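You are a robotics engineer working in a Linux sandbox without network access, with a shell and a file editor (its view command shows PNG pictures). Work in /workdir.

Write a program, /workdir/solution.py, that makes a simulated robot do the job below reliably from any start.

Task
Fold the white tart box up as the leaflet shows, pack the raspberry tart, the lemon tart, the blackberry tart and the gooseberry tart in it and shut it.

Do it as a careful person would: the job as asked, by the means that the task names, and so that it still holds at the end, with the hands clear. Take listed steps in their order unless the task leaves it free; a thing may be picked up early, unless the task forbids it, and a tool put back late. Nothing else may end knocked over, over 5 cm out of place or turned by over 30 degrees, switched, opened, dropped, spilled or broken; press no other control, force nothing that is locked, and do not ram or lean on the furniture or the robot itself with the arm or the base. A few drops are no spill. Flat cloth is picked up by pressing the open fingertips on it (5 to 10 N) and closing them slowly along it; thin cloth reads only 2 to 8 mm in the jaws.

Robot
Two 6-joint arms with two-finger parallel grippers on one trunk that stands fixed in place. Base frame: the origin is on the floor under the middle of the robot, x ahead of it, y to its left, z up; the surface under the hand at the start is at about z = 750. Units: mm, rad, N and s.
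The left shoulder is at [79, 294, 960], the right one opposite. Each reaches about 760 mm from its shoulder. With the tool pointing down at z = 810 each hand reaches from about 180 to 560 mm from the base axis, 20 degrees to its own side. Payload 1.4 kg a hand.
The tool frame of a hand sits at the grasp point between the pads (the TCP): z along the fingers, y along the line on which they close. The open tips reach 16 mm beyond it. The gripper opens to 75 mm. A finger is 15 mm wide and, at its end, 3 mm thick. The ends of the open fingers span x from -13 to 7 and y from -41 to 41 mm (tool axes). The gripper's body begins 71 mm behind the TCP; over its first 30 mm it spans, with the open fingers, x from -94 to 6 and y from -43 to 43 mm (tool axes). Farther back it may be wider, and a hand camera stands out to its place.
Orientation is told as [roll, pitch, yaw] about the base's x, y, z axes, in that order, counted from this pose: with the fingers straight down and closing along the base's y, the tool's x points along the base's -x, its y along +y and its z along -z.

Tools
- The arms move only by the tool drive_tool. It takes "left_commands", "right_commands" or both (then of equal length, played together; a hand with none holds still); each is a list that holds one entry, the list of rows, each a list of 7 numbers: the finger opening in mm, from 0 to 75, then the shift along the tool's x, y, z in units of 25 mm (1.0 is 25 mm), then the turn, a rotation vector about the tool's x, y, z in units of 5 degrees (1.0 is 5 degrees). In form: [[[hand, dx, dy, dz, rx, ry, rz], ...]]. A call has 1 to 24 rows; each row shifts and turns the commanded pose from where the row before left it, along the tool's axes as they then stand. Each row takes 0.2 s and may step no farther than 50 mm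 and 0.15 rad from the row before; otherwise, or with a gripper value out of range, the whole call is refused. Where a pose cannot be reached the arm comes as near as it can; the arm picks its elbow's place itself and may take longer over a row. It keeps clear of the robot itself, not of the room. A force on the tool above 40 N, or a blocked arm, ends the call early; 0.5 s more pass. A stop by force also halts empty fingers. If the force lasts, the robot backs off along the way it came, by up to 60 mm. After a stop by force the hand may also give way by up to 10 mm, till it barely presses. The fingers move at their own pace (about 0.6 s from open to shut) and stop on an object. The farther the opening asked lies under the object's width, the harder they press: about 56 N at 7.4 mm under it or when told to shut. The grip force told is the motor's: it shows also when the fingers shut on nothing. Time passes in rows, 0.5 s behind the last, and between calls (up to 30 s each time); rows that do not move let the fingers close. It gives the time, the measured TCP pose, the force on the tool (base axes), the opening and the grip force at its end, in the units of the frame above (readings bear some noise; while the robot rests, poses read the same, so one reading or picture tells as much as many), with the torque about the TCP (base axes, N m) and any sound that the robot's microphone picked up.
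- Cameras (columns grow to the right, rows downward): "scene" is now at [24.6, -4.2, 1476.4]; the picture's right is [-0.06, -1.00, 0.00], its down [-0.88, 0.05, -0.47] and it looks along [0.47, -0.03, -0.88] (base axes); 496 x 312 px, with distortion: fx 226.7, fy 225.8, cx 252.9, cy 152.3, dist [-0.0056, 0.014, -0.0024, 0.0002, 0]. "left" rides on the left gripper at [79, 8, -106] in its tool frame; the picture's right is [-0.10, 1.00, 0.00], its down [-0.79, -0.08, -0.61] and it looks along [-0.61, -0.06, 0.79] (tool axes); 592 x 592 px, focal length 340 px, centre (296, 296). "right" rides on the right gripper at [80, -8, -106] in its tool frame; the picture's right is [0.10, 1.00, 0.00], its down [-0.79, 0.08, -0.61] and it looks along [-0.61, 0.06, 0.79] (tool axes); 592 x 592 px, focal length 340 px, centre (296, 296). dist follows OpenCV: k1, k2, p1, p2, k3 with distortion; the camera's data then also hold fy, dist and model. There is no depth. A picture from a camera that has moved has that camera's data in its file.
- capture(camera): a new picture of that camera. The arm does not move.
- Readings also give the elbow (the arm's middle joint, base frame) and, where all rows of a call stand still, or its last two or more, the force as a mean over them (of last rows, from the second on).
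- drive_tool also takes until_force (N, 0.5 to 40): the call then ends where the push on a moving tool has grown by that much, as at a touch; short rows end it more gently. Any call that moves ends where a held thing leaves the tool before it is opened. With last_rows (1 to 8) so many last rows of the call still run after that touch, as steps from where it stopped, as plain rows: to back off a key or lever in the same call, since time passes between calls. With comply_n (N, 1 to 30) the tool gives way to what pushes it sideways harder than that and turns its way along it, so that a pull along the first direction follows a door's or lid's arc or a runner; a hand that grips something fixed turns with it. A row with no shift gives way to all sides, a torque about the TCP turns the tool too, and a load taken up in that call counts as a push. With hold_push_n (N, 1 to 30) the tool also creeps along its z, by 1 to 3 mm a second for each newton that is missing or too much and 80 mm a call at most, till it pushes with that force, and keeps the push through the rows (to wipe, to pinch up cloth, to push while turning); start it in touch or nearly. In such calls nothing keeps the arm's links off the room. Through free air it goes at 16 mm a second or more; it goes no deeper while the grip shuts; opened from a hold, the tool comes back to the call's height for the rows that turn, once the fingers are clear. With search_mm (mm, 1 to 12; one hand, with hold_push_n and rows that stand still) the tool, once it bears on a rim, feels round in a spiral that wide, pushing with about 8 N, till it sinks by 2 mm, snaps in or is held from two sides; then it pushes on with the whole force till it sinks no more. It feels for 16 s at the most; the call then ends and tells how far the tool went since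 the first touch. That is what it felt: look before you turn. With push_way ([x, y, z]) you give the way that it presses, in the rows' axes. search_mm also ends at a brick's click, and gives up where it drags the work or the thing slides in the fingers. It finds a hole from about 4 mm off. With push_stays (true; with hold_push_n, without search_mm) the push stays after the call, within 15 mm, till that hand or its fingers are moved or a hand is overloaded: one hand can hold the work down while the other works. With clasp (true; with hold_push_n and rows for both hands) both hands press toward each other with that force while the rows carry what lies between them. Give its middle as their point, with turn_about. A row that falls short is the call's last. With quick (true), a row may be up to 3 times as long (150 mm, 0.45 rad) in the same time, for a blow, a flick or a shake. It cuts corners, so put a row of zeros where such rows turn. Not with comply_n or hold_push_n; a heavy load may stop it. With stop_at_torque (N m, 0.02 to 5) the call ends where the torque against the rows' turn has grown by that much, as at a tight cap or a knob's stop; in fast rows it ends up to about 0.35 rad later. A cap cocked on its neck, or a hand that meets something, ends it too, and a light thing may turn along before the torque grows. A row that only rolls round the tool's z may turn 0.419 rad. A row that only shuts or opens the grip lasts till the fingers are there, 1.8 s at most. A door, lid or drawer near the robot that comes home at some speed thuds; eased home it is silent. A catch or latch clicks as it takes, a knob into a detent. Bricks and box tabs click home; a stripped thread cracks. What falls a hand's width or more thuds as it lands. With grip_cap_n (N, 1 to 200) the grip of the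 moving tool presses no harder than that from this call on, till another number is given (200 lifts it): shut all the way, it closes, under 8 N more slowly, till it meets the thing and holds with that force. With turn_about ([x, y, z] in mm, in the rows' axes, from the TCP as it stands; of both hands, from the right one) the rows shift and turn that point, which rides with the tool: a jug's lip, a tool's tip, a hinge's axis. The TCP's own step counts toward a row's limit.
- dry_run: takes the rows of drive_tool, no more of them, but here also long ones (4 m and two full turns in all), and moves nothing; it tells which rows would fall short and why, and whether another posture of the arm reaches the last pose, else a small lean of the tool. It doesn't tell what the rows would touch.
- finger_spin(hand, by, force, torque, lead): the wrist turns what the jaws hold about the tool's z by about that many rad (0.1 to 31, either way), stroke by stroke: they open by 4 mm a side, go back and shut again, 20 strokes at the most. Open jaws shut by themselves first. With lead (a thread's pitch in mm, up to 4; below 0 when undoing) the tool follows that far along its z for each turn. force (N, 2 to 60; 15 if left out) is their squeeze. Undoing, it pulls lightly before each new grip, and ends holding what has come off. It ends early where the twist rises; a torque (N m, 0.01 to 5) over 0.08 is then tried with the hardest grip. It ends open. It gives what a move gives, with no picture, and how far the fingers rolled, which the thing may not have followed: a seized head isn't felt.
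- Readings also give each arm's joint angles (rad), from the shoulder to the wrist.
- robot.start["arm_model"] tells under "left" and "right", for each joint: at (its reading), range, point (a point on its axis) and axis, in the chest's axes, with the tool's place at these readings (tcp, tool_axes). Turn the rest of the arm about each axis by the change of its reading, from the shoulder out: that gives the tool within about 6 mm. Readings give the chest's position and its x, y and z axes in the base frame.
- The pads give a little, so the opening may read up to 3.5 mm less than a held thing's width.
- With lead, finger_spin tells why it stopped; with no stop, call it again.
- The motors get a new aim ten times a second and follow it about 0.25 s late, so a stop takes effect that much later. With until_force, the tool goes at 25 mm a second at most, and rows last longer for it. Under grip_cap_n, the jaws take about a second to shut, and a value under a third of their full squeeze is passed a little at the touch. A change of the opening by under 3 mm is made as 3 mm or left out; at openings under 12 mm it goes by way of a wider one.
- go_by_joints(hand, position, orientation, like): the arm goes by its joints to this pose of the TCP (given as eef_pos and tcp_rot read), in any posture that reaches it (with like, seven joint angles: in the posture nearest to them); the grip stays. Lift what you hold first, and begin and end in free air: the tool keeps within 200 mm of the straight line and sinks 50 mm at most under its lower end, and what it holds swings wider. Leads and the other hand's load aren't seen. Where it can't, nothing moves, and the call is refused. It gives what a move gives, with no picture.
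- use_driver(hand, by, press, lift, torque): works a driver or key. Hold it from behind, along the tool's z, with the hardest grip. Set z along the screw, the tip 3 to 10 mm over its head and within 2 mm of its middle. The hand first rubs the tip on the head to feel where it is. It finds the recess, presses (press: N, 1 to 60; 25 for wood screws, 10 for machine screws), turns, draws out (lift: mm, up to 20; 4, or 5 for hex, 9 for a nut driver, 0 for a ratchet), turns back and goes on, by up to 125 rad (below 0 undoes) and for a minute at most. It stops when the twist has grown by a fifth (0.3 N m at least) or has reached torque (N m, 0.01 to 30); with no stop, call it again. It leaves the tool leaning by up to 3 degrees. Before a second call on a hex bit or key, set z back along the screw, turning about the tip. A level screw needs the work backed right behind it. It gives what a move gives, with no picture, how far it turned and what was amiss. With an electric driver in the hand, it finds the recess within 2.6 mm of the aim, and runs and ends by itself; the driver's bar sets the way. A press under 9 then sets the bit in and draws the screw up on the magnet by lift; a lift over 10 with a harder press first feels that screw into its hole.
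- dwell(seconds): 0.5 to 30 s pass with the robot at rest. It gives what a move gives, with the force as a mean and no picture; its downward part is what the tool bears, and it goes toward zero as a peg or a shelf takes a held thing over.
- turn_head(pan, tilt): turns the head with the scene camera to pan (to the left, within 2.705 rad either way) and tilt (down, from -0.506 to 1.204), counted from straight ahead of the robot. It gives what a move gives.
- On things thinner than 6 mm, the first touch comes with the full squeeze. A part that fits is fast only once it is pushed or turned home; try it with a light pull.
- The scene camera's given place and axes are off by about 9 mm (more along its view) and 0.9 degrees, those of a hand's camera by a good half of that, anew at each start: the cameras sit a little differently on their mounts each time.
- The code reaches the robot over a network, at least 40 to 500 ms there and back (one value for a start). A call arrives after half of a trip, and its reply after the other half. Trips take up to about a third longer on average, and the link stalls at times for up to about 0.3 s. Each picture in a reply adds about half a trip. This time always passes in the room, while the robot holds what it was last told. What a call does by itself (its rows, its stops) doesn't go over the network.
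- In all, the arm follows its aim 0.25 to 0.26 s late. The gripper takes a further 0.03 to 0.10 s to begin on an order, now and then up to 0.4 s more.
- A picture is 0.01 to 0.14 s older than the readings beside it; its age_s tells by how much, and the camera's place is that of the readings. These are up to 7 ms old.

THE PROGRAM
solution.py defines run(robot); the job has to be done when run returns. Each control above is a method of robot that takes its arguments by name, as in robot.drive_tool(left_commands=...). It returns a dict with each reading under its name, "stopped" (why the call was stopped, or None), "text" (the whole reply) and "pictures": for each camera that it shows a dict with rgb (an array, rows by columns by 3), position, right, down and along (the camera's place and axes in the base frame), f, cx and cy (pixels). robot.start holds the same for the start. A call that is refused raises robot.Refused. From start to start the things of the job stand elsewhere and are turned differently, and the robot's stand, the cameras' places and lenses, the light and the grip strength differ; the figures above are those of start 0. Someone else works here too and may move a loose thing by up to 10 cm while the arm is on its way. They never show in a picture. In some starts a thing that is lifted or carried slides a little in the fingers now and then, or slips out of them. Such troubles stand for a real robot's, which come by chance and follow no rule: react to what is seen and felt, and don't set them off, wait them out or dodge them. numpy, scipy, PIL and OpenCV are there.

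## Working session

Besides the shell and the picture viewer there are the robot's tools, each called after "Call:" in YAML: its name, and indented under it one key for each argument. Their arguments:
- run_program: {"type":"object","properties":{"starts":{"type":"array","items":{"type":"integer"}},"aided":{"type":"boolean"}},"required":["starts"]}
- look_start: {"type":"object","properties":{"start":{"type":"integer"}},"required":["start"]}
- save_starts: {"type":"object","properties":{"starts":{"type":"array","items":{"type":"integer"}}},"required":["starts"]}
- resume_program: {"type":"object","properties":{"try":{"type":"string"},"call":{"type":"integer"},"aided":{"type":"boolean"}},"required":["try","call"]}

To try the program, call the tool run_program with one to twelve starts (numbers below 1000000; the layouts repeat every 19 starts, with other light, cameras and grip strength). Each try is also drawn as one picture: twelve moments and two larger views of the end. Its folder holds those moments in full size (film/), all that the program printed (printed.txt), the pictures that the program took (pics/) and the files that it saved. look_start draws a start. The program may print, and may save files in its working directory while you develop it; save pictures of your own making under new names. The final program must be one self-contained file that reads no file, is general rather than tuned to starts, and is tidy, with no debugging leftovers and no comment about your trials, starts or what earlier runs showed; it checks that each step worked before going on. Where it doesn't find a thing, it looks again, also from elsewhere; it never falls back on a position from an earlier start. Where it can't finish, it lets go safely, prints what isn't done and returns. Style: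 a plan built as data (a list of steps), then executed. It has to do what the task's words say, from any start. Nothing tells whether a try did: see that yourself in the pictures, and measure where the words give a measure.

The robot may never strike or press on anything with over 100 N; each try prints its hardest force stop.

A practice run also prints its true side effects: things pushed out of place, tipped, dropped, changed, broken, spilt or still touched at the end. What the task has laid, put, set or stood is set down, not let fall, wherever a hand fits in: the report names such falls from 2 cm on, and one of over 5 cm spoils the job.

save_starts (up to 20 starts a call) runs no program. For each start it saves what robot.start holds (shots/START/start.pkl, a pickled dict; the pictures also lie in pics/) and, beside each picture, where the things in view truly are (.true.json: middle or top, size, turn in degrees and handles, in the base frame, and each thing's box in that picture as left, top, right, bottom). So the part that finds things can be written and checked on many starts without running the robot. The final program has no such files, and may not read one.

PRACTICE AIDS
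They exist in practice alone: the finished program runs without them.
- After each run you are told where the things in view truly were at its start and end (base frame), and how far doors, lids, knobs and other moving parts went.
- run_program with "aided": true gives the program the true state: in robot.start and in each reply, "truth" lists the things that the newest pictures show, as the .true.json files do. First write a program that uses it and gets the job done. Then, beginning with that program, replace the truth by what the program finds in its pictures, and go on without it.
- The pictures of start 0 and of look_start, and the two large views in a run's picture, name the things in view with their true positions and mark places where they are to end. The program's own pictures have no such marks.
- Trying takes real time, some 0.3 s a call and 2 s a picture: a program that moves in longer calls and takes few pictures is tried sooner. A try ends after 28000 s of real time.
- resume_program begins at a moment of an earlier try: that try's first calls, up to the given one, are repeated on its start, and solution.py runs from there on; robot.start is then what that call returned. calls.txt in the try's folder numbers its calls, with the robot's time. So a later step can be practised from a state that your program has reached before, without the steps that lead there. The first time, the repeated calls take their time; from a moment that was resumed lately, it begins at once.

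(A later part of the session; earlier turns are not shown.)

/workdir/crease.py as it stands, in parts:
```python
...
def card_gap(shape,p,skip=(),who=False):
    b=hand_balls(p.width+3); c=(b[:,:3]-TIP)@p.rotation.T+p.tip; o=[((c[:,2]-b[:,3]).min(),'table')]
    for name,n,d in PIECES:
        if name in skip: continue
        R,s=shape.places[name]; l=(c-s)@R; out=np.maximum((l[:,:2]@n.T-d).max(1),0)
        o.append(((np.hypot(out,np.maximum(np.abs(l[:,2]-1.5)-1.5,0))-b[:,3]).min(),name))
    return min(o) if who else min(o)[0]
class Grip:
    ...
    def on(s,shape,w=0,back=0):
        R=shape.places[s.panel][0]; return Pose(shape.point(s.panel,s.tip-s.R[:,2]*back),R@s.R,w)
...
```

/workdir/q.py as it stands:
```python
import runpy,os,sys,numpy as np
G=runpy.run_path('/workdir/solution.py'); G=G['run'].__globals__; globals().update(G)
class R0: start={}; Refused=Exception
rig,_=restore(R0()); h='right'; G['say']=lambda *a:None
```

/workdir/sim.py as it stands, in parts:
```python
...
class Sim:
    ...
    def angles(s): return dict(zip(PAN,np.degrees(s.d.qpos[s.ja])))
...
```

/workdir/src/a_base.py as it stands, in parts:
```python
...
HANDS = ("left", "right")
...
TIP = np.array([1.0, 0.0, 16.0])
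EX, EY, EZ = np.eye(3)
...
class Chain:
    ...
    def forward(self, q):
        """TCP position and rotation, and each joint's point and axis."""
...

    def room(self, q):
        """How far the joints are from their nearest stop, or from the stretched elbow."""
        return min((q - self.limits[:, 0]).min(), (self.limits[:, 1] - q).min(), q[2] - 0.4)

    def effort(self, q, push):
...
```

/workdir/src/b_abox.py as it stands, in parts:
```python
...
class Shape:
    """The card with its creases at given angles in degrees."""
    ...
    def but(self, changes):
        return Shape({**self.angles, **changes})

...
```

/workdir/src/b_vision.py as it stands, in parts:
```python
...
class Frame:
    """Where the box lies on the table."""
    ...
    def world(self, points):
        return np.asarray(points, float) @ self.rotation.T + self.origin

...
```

```bash
cd /workdir && python3 - <<'E'
exec(open('q.py').read())
np.set_printoptions(precision=3)
for h in HANDS:
    c=rig.arms[h].chain; p,R,P,A=c.forward(np.zeros(6)); print(h,'\n',np.c_[P,A,c.limits],'\n',p,'\n',R)
print(rig.arms['right'].errors,rig.arms['left'].errors)
E
```

```text
left 
 [[  60.12   299.976  919.2      0.       0.      -1.      -2.583    3.019]
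 [  80.139  299.916  960.1      0.       1.       0.      -1.536    2.059]
 [  80.126  299.941 1224.112    0.       1.       0.       0.035    3.054]
 [  20.192  299.95  1469.125    0.       1.       0.      -1.536    1.536]
 [ -19.316  300.002 1543.131   -1.       0.      -0.       0.035    3.107]
 [  20.2    264.687 1543.123    0.       1.       0.      -2.059    2.059]] 
 [  64.06   133.704 1543.153] 
 [[ 1.  0. -0.]
 [-0. -0. -1.]
 [-0.  1. -0.]]
right 
 [[  59.88  -300.024  919.2      0.       0.       1.      -2.583    3.019]
 [  79.912 -300.033  960.1      0.       1.       0.      -1.536    2.059]
 [  79.836 -299.977 1224.075    0.       1.      -0.       0.035    3.054]
 [  19.75  -299.957 1469.084    0.       1.      -0.      -1.536    1.536]
 [ -19.714 -299.983 1543.133    1.      -0.       0.       0.035    3.107]
 [  19.768 -264.746 1543.165    0.       1.       0.      -2.059    2.059]] 
 [  63.868 -133.744 1543.183] 
 [[ 1. -0.  0.]
 [-0.  0.  1.]
 [-0. -1.  0.]]
[ 0.005 -0.014 -0.008 -0.024  0.026 -0.002  0.001  0.002  0.006 -0.009  0.004 -0.001  5.878 -0.038 -5.616] [ 0.011 -0.005 -0.009 -0.041  0.034  0.015  0.001  0.002  0.007  0.007 -0.002  0.003 -4.911  0.592 -1.125]
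```

```bash
cd /workdir && python3 - <<'E'
s=open('src/a_base.py').read()
s=s.replace('''    def room(self, q):
        """How far the joints are from their nearest stop, or from the stretched elbow."""
        return min((q - self.limits[:, 0]).min(), (self.limits[:, 1] - q).min(), q[2] - 0.4)
''','''    def postures(self, positions, rotations):
        """The joint angles for many TCP poses at once, in closed form, and where the wrist then is."""
        tcp, tool, points, axes = self.forward(np.zeros(6))
        side = axes[0, 2]
        centre = np.array([points[5, 0], points[0, 1], points[5, 2]])
        upper, fore, last = points[2] - points[1], points[3] - points[2], centre[2] - points[3, 2]
        wrist = positions + rotations @ (tool.T @ (centre - tcp))
        out = wrist - points[0]
        azimuth = np.arctan2(out[..., 1], out[..., 0])
        ahead = np.stack([np.cos(azimuth), np.sin(azimuth), 0 * azimuth], -1)
        x, y, z = np.moveaxis(np.stack([ahead, np.cross(EZ, ahead) * side, 0 * ahead + EZ], -2) @ rotations, -1, 0)
        pitch = np.arctan2(z[..., 0], z[..., 2]) % (2 * np.pi)
        roll = np.arctan2(x[..., 2] * np.sin(pitch) - x[..., 0] * np.cos(pitch),
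                          y[..., 0] * np.cos(pitch) - y[..., 2] * np.sin(pitch))
        roll = (side * -np.pi / 2 - side * roll + np.pi) % (2 * np.pi) - np.pi
        far = np.hypot(out[..., 0], out[..., 1]) - last * np.sin(pitch) - (points[1, 0] - points[0, 0])
        high = wrist[..., 2] - last * np.cos(pitch) - points[1, 2]
        a, b = np.hypot(upper[0], upper[2]), np.hypot(fore[0], fore[2])
        bend = np.arccos(np.clip((far ** 2 + high ** 2 - a * a - b * b) / (2 * a * b), -1, 1))
        shoulder = np.arctan2(far, high) - np.arctan2(b * np.sin(bend), a + b * np.cos(bend))
        elbow = bend - np.arctan2(fore[0], fore[2])
        return np.stack([azimuth * side, shoulder, elbow, pitch - shoulder - elbow, np.arccos(np.clip(z[..., 1], -1, 1)), roll], -1), wrist

    def room(self, q):
        """How far the joints are from their nearest stop, or from the stretched elbow."""
        return np.minimum(np.minimum(q - self.limits[:, 0], self.limits[:, 1] - q).min(-1), q[..., 2] - 0.4)
''')
open('src/a_base.py','w').write(s)
E
./x 070 241 <<'E'
pass
E
python3 - <<'E'
exec(open('/workdir/q.py').read())
np.set_printoptions(precision=3)
r=np.random.default_rng(0)
for h in HANDS:
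    c=rig.arms[h].chain
    for i in range(3):
        q=np.array([.3,.6,1.5,.9,1.57,0])+r.uniform(-.7,.7,6); p,R=c.forward(q)[:2]; print(q,c.postures(p,R)[0]-q)
E
```

```text
runs/070_start14/ck_at_241.pkl
fake ok
[0.492 0.278 0.857 0.223 2.009 0.578] [ 0.  0. -0.  0. -0.  0.]
[ 0.449  0.921  1.561  1.509  2.012 -0.696] [ 0. -0.  0. -0. -0.  0.]
[ 0.8   -0.053  1.822  0.446  2.078  0.058] [ 0.  0.  0.  0. -0.  0.]
[0.02  0.492 0.84  0.374 1.809 0.206] [-0.    -0.001  0.001 -0.     0.    -0.   ]
[0.462 0.437 2.196 1.573 1.83  0.211] [-0. -0.  0.  0.  0. -0.]
[ 0.564  0.444  0.989  1.21   1.605 -0.266] [-0. -0.  0.  0.  0. -0.]
```

```bash
cd /workdir && cat >> crease.py <<'E'
BULK=np.array([(79,0,-112,21),(-78,-28,-80,17),(-78,28,-80,17),(-10,-28,-80,17),(-10,28,-80,17),(-44,0,-112,31),(-44,0,-166,42),(1,0,12,4)],float)
def comfort(arm,boxes,paths):
    """boxes (B,3), paths K lists of n poses -> (B,K)"""
    tips=np.array([[p.tip for p in P] for P in paths]); rots=np.array([[p.rotation for p in P] for P in paths]); o=[]
    for b in boxes:
        f=Frame(*b); R=f.rotation@rots; pos=f.world(tips)-R@TIP
        q,wrist=arm.chain.postures(pos,R); room=np.degrees(arm.chain.room(q-arm.errors[:6]))*2
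        x,y,z=np.moveaxis(pos[...,None]+R@BULK[:,:3].T,-2,0)
        gap=np.minimum(np.hypot(np.maximum(x-146,0),np.maximum(z-835,0)),np.hypot(np.maximum(np.hypot(x-60,np.abs(y)-300)-40,0),np.maximum(z-990,0)))-BULK[:,3]
        o.append(np.minimum(room,gap.min(-1)-30).min(-1))
    return np.array(o)
def fold_options(rig,panel,alongs,As,t0,top,leans,skip=(),depth=26):
    o=[]; S=rig.shape; A0=S.angles['back wall']; end=.64*(top-12)
    for al in alongs:
      for lam in leans:
        for f in (0,1):
          g=Grip(panel,al,depth,lam,f)
          for A in As:
            shapes=[S.but({panel:t0})]+[S.but({'back wall':a,panel:t}) for a,t in (((A0+A)/2,(t0+top)/2-15),(A,top-35),(A,top))]+[S.but({'back wall':A0,panel:end})]
            P=[g.on(shapes[0],50,40)]+[g.on(s) for s in shapes]+[g.on(shapes[-1],30,40)]
            c=min(card_gap(s,p,(g.panel,),True) for s,p in zip([S]+shapes+[shapes[-1]],P))
            if c[0]>-4 or (c[1] in skip and c[0]>-12): o.append((min(c[0],0),A,g,P))
    return o
E
cat > maps.py <<'E'
exec(open('/workdir/q.py').read())
import itertools
up={'near side':90,'far side':90,'near front ear':90,'far front ear':90,'near back ear':84,'far back ear':84,'front wall':90,'wall top':85,'inner wall':95}
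XS,YS,TS=(320,360,400,440,480),(-60,-130,-200,-270),(-90,-75,-60,-45,-30,-15,0,15,30)
def grid(): return [(x,y,np.radians(t)) for y in YS for x in XS for t in TS]
def show(name,m):
    m=m.reshape(len(YS),len(XS),len(TS)); print(name,' th',TS,' x',XS)
    for y,r in zip(YS,m): print(f'{y:5d}',' | '.join(''.join('.' if v<0 else str(min(9,int(v/4))) for v in c) for c in r))
def best_map(h,o): return (np.minimum(comfort(rig.arms[h],grid(),[x[-1] for x in o]),40)+np.array([x[0] for x in o])).max(1)
E
./x 070 241 <<'E'
pass
E
cat > t10.py <<'E'
exec(open('maps.py').read())
L=np.arange(-80,41,10)
for A0 in (35,50):
  for pre in ({},{'flap':80}):
    rig.shape=Shape({**up,'back wall':A0,**pre}); M=[]
    for k,s in (('near wing',1),('far wing',-1)):
        o=fold_options(rig,k,(-40*s,0),(20,35,50,65,80,90),45,153,L*s,('flap',)); M.append(best_map('right',o)); show(f'{k} A0={A0} {pre}',M[-1])
E
time python3 t10.py
```

```text
runs/070_start14/ck_at_241.pkl
fake ok
near wing A0=35 {}  th (-90, -75, -60, -45, -30, -15, 0, 15, 30)  x (320, 360, 400, 440, 480)
  -60 .1200.0.. | 0121..2.. | 2122111.. | 5687450.. | 589995...
 -130 .02...... | 1200..... | 2220.3... | 687602... | 899740...
 -200 01....... | 12....... | 411...... | 886.0.... | 89921....
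 -270 0........ | 2........ | 50....... | 942.0.... | 99301....
far wing A0=35 {}  th (-90, -75, -60, -45, -30, -15, 0, 15, 30)  x (320, 360, 400, 440, 480)
  -60 ...672... | ..6982... | .29971... | 58995.... | 99994....
 -130 ..062.... | .0472.... | .4793.... | 18992.... | 59991....
 -200 ..32..... | .162..... | 3484..... | 6885..... | 9996.....
 -270 .12...... | .32...... | 284...... | 6860..... | 9870.....
near wing A0=35 {'flap': 80}  th (-90, -75, -60, -45, -30, -15, 0, 15, 30)  x (320, 360, 400, 440, 480)
  -60 .00.0.... | .000..0.. | 000211... | 337745... | 379973...
 -130 .00...... | 00.0..... | 00.0.0... | 567601... | 689730...
 -200 0........ | 00....... | 201...... | 686...... | 7992.....
 -270 ......... | ......... | 50....... | 742...... | 8930.....
far wing A0=35 {'flap': 80}  th (-90, -75, -60, -45, -30, -15, 0, 15, 30)  x (320, 360, 400, 440, 480)
  -60 ...661... | ..6770... | .2975.... | 38974.... | 89873....
 -130 ..030.... | .0451.... | .4671.... | 18871.... | 59870....
 -200 ..30..... | .131..... | 3452..... | 6874..... | 9874.....
 -270 ..0...... | .30...... | 253...... | 675...... | 975......
near wing A0=50 {}  th (-90, -75, -60, -45, -30, -15, 0, 15, 30)  x (320, 360, 400, 440, 480)
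  -60 .5922120. | 1894662.. | 3999971.. | 5999950.. | 599995...
 -130 2522..0.. | 4833000.. | 797653... | 799982... | 999990...
 -200 321...... | 6320.0... | 875100... | 98864.... | 98992....
 -270 20....... | 510...... | 741.0.... | 87540.... | 99961....
far wing A0=50 {}  th (-90, -75, -60, -45, -30, -15, 0, 15, 30)  x (320, 360, 400, 440, 480)
  -60 004884... | 467882... | 898970... | 99895.... | 99994....
 -130 .1364.... | 04684.... | 47894.... | 99992.... | 99990....
 -200 01430.... | 2364..... | 4695..... | 8895..... | 9895.....
 -270 142...... | 2540..... | 4760..... | 8970..... | 897......
near wing A0=50 {'flap': 80}  th (-90, -75, -60, -45, -30, -15, 0, 15, 30)  x (320, 360, 400, 440, 480)
  -60 .472201.. | 0673650.. | 277885... | 377785... | 377773...
 -130 1412..... | 37230.... | 575651... | 577851... | 777870...
 -200 211...... | 4120..... | 74511.... | 74662.... | 77871....
 -270 10....... | 210...... | 341...... | 7652..... | 7885.....
far wing A0=50 {'flap': 80}  th (-90, -75, -60, -45, -30, -15, 0, 15, 30)  x (320, 360, 400, 440, 480)
  -60 0.4372... | 265671... | 58775.... | 78774.... | 77773....
 -130 .1342.... | .4473.... | 46672.... | 88771.... | 8777.....
 -200 0111..... | 2353..... | 4474..... | 6474..... | 8774.....
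 -270 110...... | 232...... | 354...... | 676...... | 675......
real	0m14.057s
user	0m14.181s
sys	0m0.040s
```

```bash
cd /workdir && ls && wc -l src/*.py crease.py && cat x
```

```text
core.py
crease.py
crease_old.py
crop.py
errfit.py
exp.py
exp_law.py
fake.py
fitall.py
fits.pkl
hem.py
k2.py
k3.py
k4.py
k5.py
k6.py
k7.py
k8.py
k9.py
kfit.py
l2
last.py
lay.py
lg
lib0.py
lib1.py
maps.py
mk.sh
mkx.py
mont.py
old_vision.py
pics
q.py
runs
s1.py
s10.py
s2.py
s3.py
s4.py
s5.py
s6.py
s7.py
s8.py
s9.py
shots
sim.py
solution.py
src
start0
t1.py
t10.py
t2.py
t3.py
t4.py
t5.py
t6.py
t7.py
t8.py
t9.py
v
vis.py
vt.py
x
  133 src/a_base.py
   79 src/b_abox.py
  243 src/b_vision.py
  105 src/c_arm.py
  145 src/d_rig.py
   94 src/dev.py
  476 crease.py
 1275 total
#!/bin/bash
# x RUN CALL < body : builds an experiment
cat crease.py > exp.py; echo "def run(robot):
    rig,_=restore(robot); h='right'" >> exp.py; sed 's/^/    /' >> exp.py; python3 mkx.py $1 $2 && python3 fake.py
```

```bash
cd /workdir && cat src/d_rig.py && cat src/dev.py
```

```text
def attitude(yaw, lean=0.0, tilt=0.0):
    """A hand's rotation in the box frame, in degrees.

    At yaw 0 the fingers close along Y and the camera is on the -X side. Lean swings the finger tips away
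    from the camera's side; tilt swings them toward the tool's +y.
    """
    return about(EZ, yaw) @ about(EY, -lean) @ about(EX, tilt) @ DOWN


class Pose:
    """The middle of the finger tips, the hand's rotation, its opening and the force that it pushes with."""

    def __init__(self, tip, rotation, width=0.0, push=(0, 0, 0)):
        self.tip, self.rotation, self.width, self.push = np.array(tip, float), rotation, float(width), np.array(push, float)

    def but(self, tip=None, rotation=None, width=None, push=None, shift=(0, 0, 0)):
        return Pose((self.tip if tip is None else np.array(tip, float)) + shift, self.rotation if rotation is None else rotation,
                    self.width if width is None else width, self.push if push is None else push)

    def toward(self, other, share):
        return Pose(self.tip + (other.tip - self.tip) * share, self.rotation @ turn(rotvec(self.rotation.T @ other.rotation) * share),
                    self.width + (other.width - self.width) * share, self.push + (other.push - self.push) * share)


class Rig:
    """Moves the finger tips to true poses in the box frame."""

    def __init__(self, robot):
        self.robot, self.reply = robot, robot.start
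        self.arms = {hand: Arm(robot.start, hand) for hand in HANDS}
        self.box = Frame(400, 0, 0)
        self.trim = {hand: np.zeros(3) for hand in HANDS}
        self.goals = {hand: Pose(EZ, DOWN) for hand in HANDS}
        self.goals = {hand: self.where(hand) for hand in HANDS}

    def set_box(self, box):
        """Takes a new estimate of the box's frame; the hands stay where they are."""
        change = box.rotation.T @ self.box.rotation
        for hand, goal in self.goals.items():
            self.goals[hand] = Pose(box.local(self.box.world(goal.tip)), change @ goal.rotation, goal.width, change @ goal.push)
            self.trim[hand] = change @ self.trim[hand]
        self.box = box

    def joints(self, hand):
        """The joints' angles, less what the hand's push has bent them by."""
        arm = self.arms[hand]
        q = arm.joints(self.reply)
        return q - arm.chain.effort(q, self.box.rotation @ self.goals[hand].push) * Chain.HIDDEN_GIVE

    def where(self, hand):
        """The pose that the hand has got to."""
        arm = self.arms[hand]
        position, rotation = arm.true_pose(self.joints(hand))
        return Pose(self.box.local(position + rotation @ TIP), self.box.rotation.T @ rotation, self.reply[hand + "_width"])

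    def force(self, hand):
        return np.array(self.reply[hand + "_contact_force"]) @ self.box.rotation

    def joints_for(self, hand, pose, q, trim=np.zeros(3)):
        rotation = self.box.rotation @ pose.rotation
        return self.arms[hand].solve(self.box.world(pose.tip + trim) - rotation @ TIP, rotation, q)

    def fill(self, start, poses, speed, spin):
        """The poses with so many more between them that no row is longer than speed (mm) or spin (degrees)."""
        rows = []
        for pose in poses:
            length = max((np.linalg.norm(pose.tip - start.tip) + np.linalg.norm(pose.push - start.push)) / speed,
                         np.degrees(np.linalg.norm(rotvec(start.rotation.T @ pose.rotation))) / spin,
                         np.linalg.norm(pose.push - start.push) / 4)
            count = max(1, int(np.ceil(length - 1e-3)))
            rows += [start.toward(pose, (i + 1) / count) for i in range(count)]
            start = pose
        return rows

    def rows_for(self, hand, poses):
        """The rows of drive_tool for these poses, and the arm's state after each."""
        arm = self.arms[hand]
        (position, rotation), q, lead, rows, angles = arm.command, arm.q, arm.lead, [], []
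        for pose in poses:
            before, q = q, self.joints_for(hand, pose, q, self.trim[hand])
            if q is not None:
                lead = np.clip(lead + 2 * (q - before), -Chain.FRICTION, Chain.FRICTION)
                command = q + lead + arm.chain.effort(q, self.box.rotation @ pose.push) * (Chain.GIVE + Chain.HIDDEN_GIVE)
            if q is None or arm.chain.room(command) < 0.035:
                raise Trouble(f"the {hand} hand cannot reach {np.round(pose.tip)} of the box")
            p, r = arm.chain.forward(command)[:2]
            row = np.r_[np.clip(pose.width, 0, 75), rotation.T @ (p - position) / 25, rotvec(rotation.T @ r) / np.radians(5)]
            rows.append([float(value) for value in row])
            angles.append((q, lead, (p, r)))
            position, rotation = p, r
        return rows, angles

    def move(self, paths, speed=35.0, spin=6.5, rest=0, **options):
        """Takes each hand through its list of poses; says whether no stop came in between."""
        poses = {hand: self.fill(self.goals[hand], path, speed, spin) for hand, path in paths.items()}
        count = max(map(len, poses.values())) + rest
        poses = {hand: path + path[-1:] * (count - len(path)) for hand, path in poses.items()}
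        planned = {hand: self.rows_for(hand, path) for hand, path in poses.items()}
        for first in range(0, count, 24):
            last = min(first + 24, count)
            commands = {hand + "_commands": [rows[first:last]] for hand, (rows, _) in planned.items()}
            self.reply = self.robot.drive_tool(**commands, **options)
            short = [hand for hand in paths if f"{hand} hand out of reach" in self.reply["text"]]
            for hand, (rows, angles) in planned.items():
                arm = self.arms[hand]
                (arm.q, arm.lead, arm.command), self.goals[hand] = angles[last - 1], poses[hand][last - 1]
                if self.reply["stopped"] or hand in short:
                    self.take_over(hand)
            self.after(list(paths))
            if short:
                raise Trouble(f"the {short[0]} arm is in the robot's own way")
            if self.reply["stopped"]:
                return False
        return True

    def take_over(self, hand):
        """Goes on from where the hand is, after a call that was cut short."""
        arm = self.arms[hand]
        arm.q, arm.command = arm.joints(self.reply), read_pose(self.reply, hand)
        arm.lead, self.trim[hand] = np.zeros(6), np.zeros(3)
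        self.goals[hand] = self.goals[hand].but(push=np.zeros(3))
        self.goals[hand] = self.where(hand).but(width=self.goals[hand].width)

    def after(self, hands):
        pass

    def go(self, hand, *path, **options):
        return self.move({hand: list(path)}, **options)

    def settle(self, hand, within=1.0, rounds=3, axes=(1, 1, 1)):
        """Shifts the command until the tips rest at their goal despite the joints' friction."""
        for _ in range(rounds):
            miss = (self.goals[hand].tip - self.where(hand).tip) * axes
            if np.linalg.norm(miss) < within:
                return
            self.trim[hand] = np.clip(self.trim[hand] + 0.7 * miss, -12, 12)
            self.go(hand, self.goals[hand])

    def look(self, camera):
        """A new picture; a hand's camera is put where the calibration has it."""
        view = View(self.robot.capture(camera=camera)["pictures"][camera])
        if camera in HANDS:
            arm = self.arms[camera]
            view.position, view.rotation = arm.camera_on(arm.true_pose(self.joints(camera)))
        return view
import pickle
BOTH = REC = True
np.set_printoptions(linewidth=200, suppress=True, precision=1)
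SHORT = {'right side': 'NS', 'left side': 'FS', 'right front ear': 'NFe', 'left front ear': 'FFe', 'right back ear': 'NBe', 'left back ear': 'FBe',
         'front wall': 'FW', 'wall top': 'WT', 'inner wall': 'IW', 'back wall': 'BW', 'lid': 'LID', 'right lid wing': 'NW', 'left lid wing': 'FWg', 'lid flap': 'FL'}
def say(*a):
    with open('log.txt', 'a') as f: print(*a, file=f)
def tbox(r):
    t = [t for t in r.get('truth', []) if t['name'] == 'white tart box']
    return t[0] if t else None
def angles(r):
    return {SHORT[t['name'][15:]]: t['now'] for t in r.get('truth', []) if 'now' in t and t['name'][15:] in SHORT}
class Spy:
    def __init__(s, robot): s.r = robot; s.n = 0; s.start = robot.start; s.Refused = robot.Refused; s.last = robot.start
    def __getattr__(s, k):
        f = getattr(s.r, k)
        def g(*a, **kw):
            s.n += 1; s.last = f(*a, **kw); return s.last
        return g
def dev_after(self, hands):
    r = self.reply; b = tbox(r)
    if REC:
      with open('rec.pkl', 'ab') as f: pickle.dump(dict(n=self.robot.n, hands=hands, r={k: v for k, v in r.items() if k != 'pictures'}, q={h: a.q for h, a in self.arms.items()}, m={h: a.joints(r) for h, a in self.arms.items()}), f)
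    o = f"#{self.robot.n}"
    for h in HANDS:
        g, w = self.goals[h], self.where(h)
        if h not in hands and (w.tip[2] > 60 or not BOTH): continue
        o += f" {h[0]} g{g.tip.round(0).astype(int).tolist()} e{(w.tip-g.tip).round(1).tolist()} w{w.width:.0f} F{self.force(h).round(0).astype(int).tolist()} r{np.degrees(rotvec(w.rotation@g.rotation.T)).round(0).astype(int).tolist()} M{(np.array(r[h+'_ft_torque'])@self.box.rotation*100).round().astype(int).tolist()} G{r[h+'_gripper_force']:.0f}".replace(', ', ',')
    if b: o += f" B{int(b['centre'][0])},{int(b['centre'][1])},{int(b['centre'][2])},{int((b['yaw']) % 360 - 180)}" + (f" tilt{b['tilt']}" if b['tilt'] else '')
    o += ' ' + ' '.join(f"{k}{v:.0f}" for k, v in sorted(angles(r).items()) if abs(v) >= 1)
    snd = [l for l in r['text'].split('\n') if not l.startswith(('stops so far', 't:', 'left_', 'right_', 'chest', 'head pan', 'left joints allow', 'right joints allow', 'stopped'))]
    say(o, r['stopped'] or '', *snd); checkpoint(self, 'at', quiet=True)
Rig.after = dev_after
def dev_calibrate(rig, n=6):
    b = tbox(rig.robot.start); guess = Frame(b['centre'][0], b['centre'][1], np.radians(b['yaw'] - 180)); rig.set_box(guess)
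    park = {h: Pose(rig.box.local([230, 400 * s, 930]), rig.box.rotation.T @ attitude(0), 75) for h, s in (('left', 1), ('right', -1))}
    rig.park = park
    rig.move({h: [park[h]] for h in HANDS}); rig.look('scene')
    rng = np.random.default_rng(1)
    for h in HANDS[::-1]:
        arm = rig.arms[h]; pics = []
        while len(pics) < n:
            T = np.array([rng.uniform(-60, 60), rng.uniform(-150, 60) if h == 'right' else rng.uniform(0, 120), 0])
            W = rig.box.world(T) - arm.chain.points[0]; az = np.degrees(np.arctan2(W[1], W[0]) - rig.box.values[2])
            R = attitude(az, rng.uniform(0, 25)) @ DOWN @ attitude(np.linspace(-80, 80, n)[len(pics)], rng.uniform(-10, 15), rng.uniform(-20, 20))
            tip = T - R @ np.array([-0.3, 0, 0.95]) * rng.uniform(190, 300) - R @ np.array([79, 0, -122])
            if tip[2] < 40 or tip[0] > 90: continue
            try: qs = rig.rows_for(h, rig.fill(rig.goals[h], [Pose(tip, R, 75), park[h]], 35, 7))[1]
            except Trouble: continue
            if min(arm.body_gap(q, 75) for q, *_ in qs) < 45: continue
            rig.go(h, Pose(tip, R, 75)); v = rig.look(h); pics.append(v.rgb)
            f = fit_camera(v, rig.box, 0.12)
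            if f.share > 0.7: arm.add_sighting(arm.joints(rig.reply), f)
        arm.tips = v, find_finger_tips(pics), rig.reply[h + '_width']
        rig.go(h, park[h])
    rig.set_box(calibrate(list(rig.arms.values()), rig.box, guess))
    for h in HANDS: rig.goals[h] = rig.where(h)
    checkpoint(rig, 'cal')
import base64, io
RESUME = None
class _P(pickle.Pickler):
    def persistent_id(s, o): return 'spy' if isinstance(o, Spy) else None
    def reducer_override(s, o):
        if isinstance(o, type) and o.__name__ in globals() and globals()[o.__name__] is o and o.__module__ == __name__:
            return eval, (f"__import__('builtins').DEVG['{o.__name__}']",)
        return NotImplemented
import builtins; builtins.DEVG = globals()
def checkpoint(rig, name, extra=None, quiet=False):
    reply = rig.reply; rig.reply = {k: v for k, v in reply.items() if k != 'pictures'}
    for a in rig.arms.values():
        if a.tips is not None: a.tips[0].rgb = None
    f = io.BytesIO(); _P(f).dump((rig, rig.robot.n, extra)); rig.reply = reply
    open(f'ck_{name}_{rig.robot.n}.pkl', 'wb').write(f.getvalue())
    if not quiet: say('== checkpoint', name, rig.robot.n)
def restore(robot):
    spy = Spy(robot)
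    class U(pickle.Unpickler):
        def persistent_load(s, pid): return spy
    rig, spy.n, extra = U(io.BytesIO(base64.b64decode(RESUME))).load()
    if not hasattr(rig, 'goals'):
        rig.trim = {h: np.zeros(3) for h in HANDS}; rig.goals = {h: Pose(EZ, DOWN) for h in HANDS}; rig.goals = {h: rig.where(h) for h in HANDS}; rig.park = {h: Pose(*p, 75) for h, p in rig.park.items()}
    for a in rig.arms.values():
        if not hasattr(a, 'lead'): a.lead = np.zeros(6)
    return rig, extra
def from_truth(rig):
    b = tbox(rig.reply) or tbox(rig.robot.last)
    if not b: return
    rig.set_box(Frame(b['centre'][0], b['centre'][1], np.radians(b['yaw'] % 360 - 180)))

MINE={'NS':'near side','FS':'far side','NFe':'near front ear','FFe':'far front ear','NBe':'near back ear','FBe':'far back ear','FW':'front wall','WT':'wall top','IW':'inner wall','BW':'back wall','LID':'lid','NW':'near wing','FWg':'far wing','FL':'flap'}
def draw_fit(f):
    im=f.view.rgb[...,::-1].copy(); o=f.outline(); found,w=nearest_steps(f.white,o.pixels,o.across,2.5); miss=np.abs(((found-o.pixels)*o.across).sum(1))
    for p,ok in zip(o.pixels,(miss<1.3)&(w>0)): cv2.circle(im,tuple((p*4).astype(int)),5,(0,160,0) if ok else (0,0,255),-1,cv2.LINE_AA,2)
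    cv2.putText(im,'%.2f %d'%(f.share,f.count),(5,20),0,.7,(255,0,255),2); return im
```

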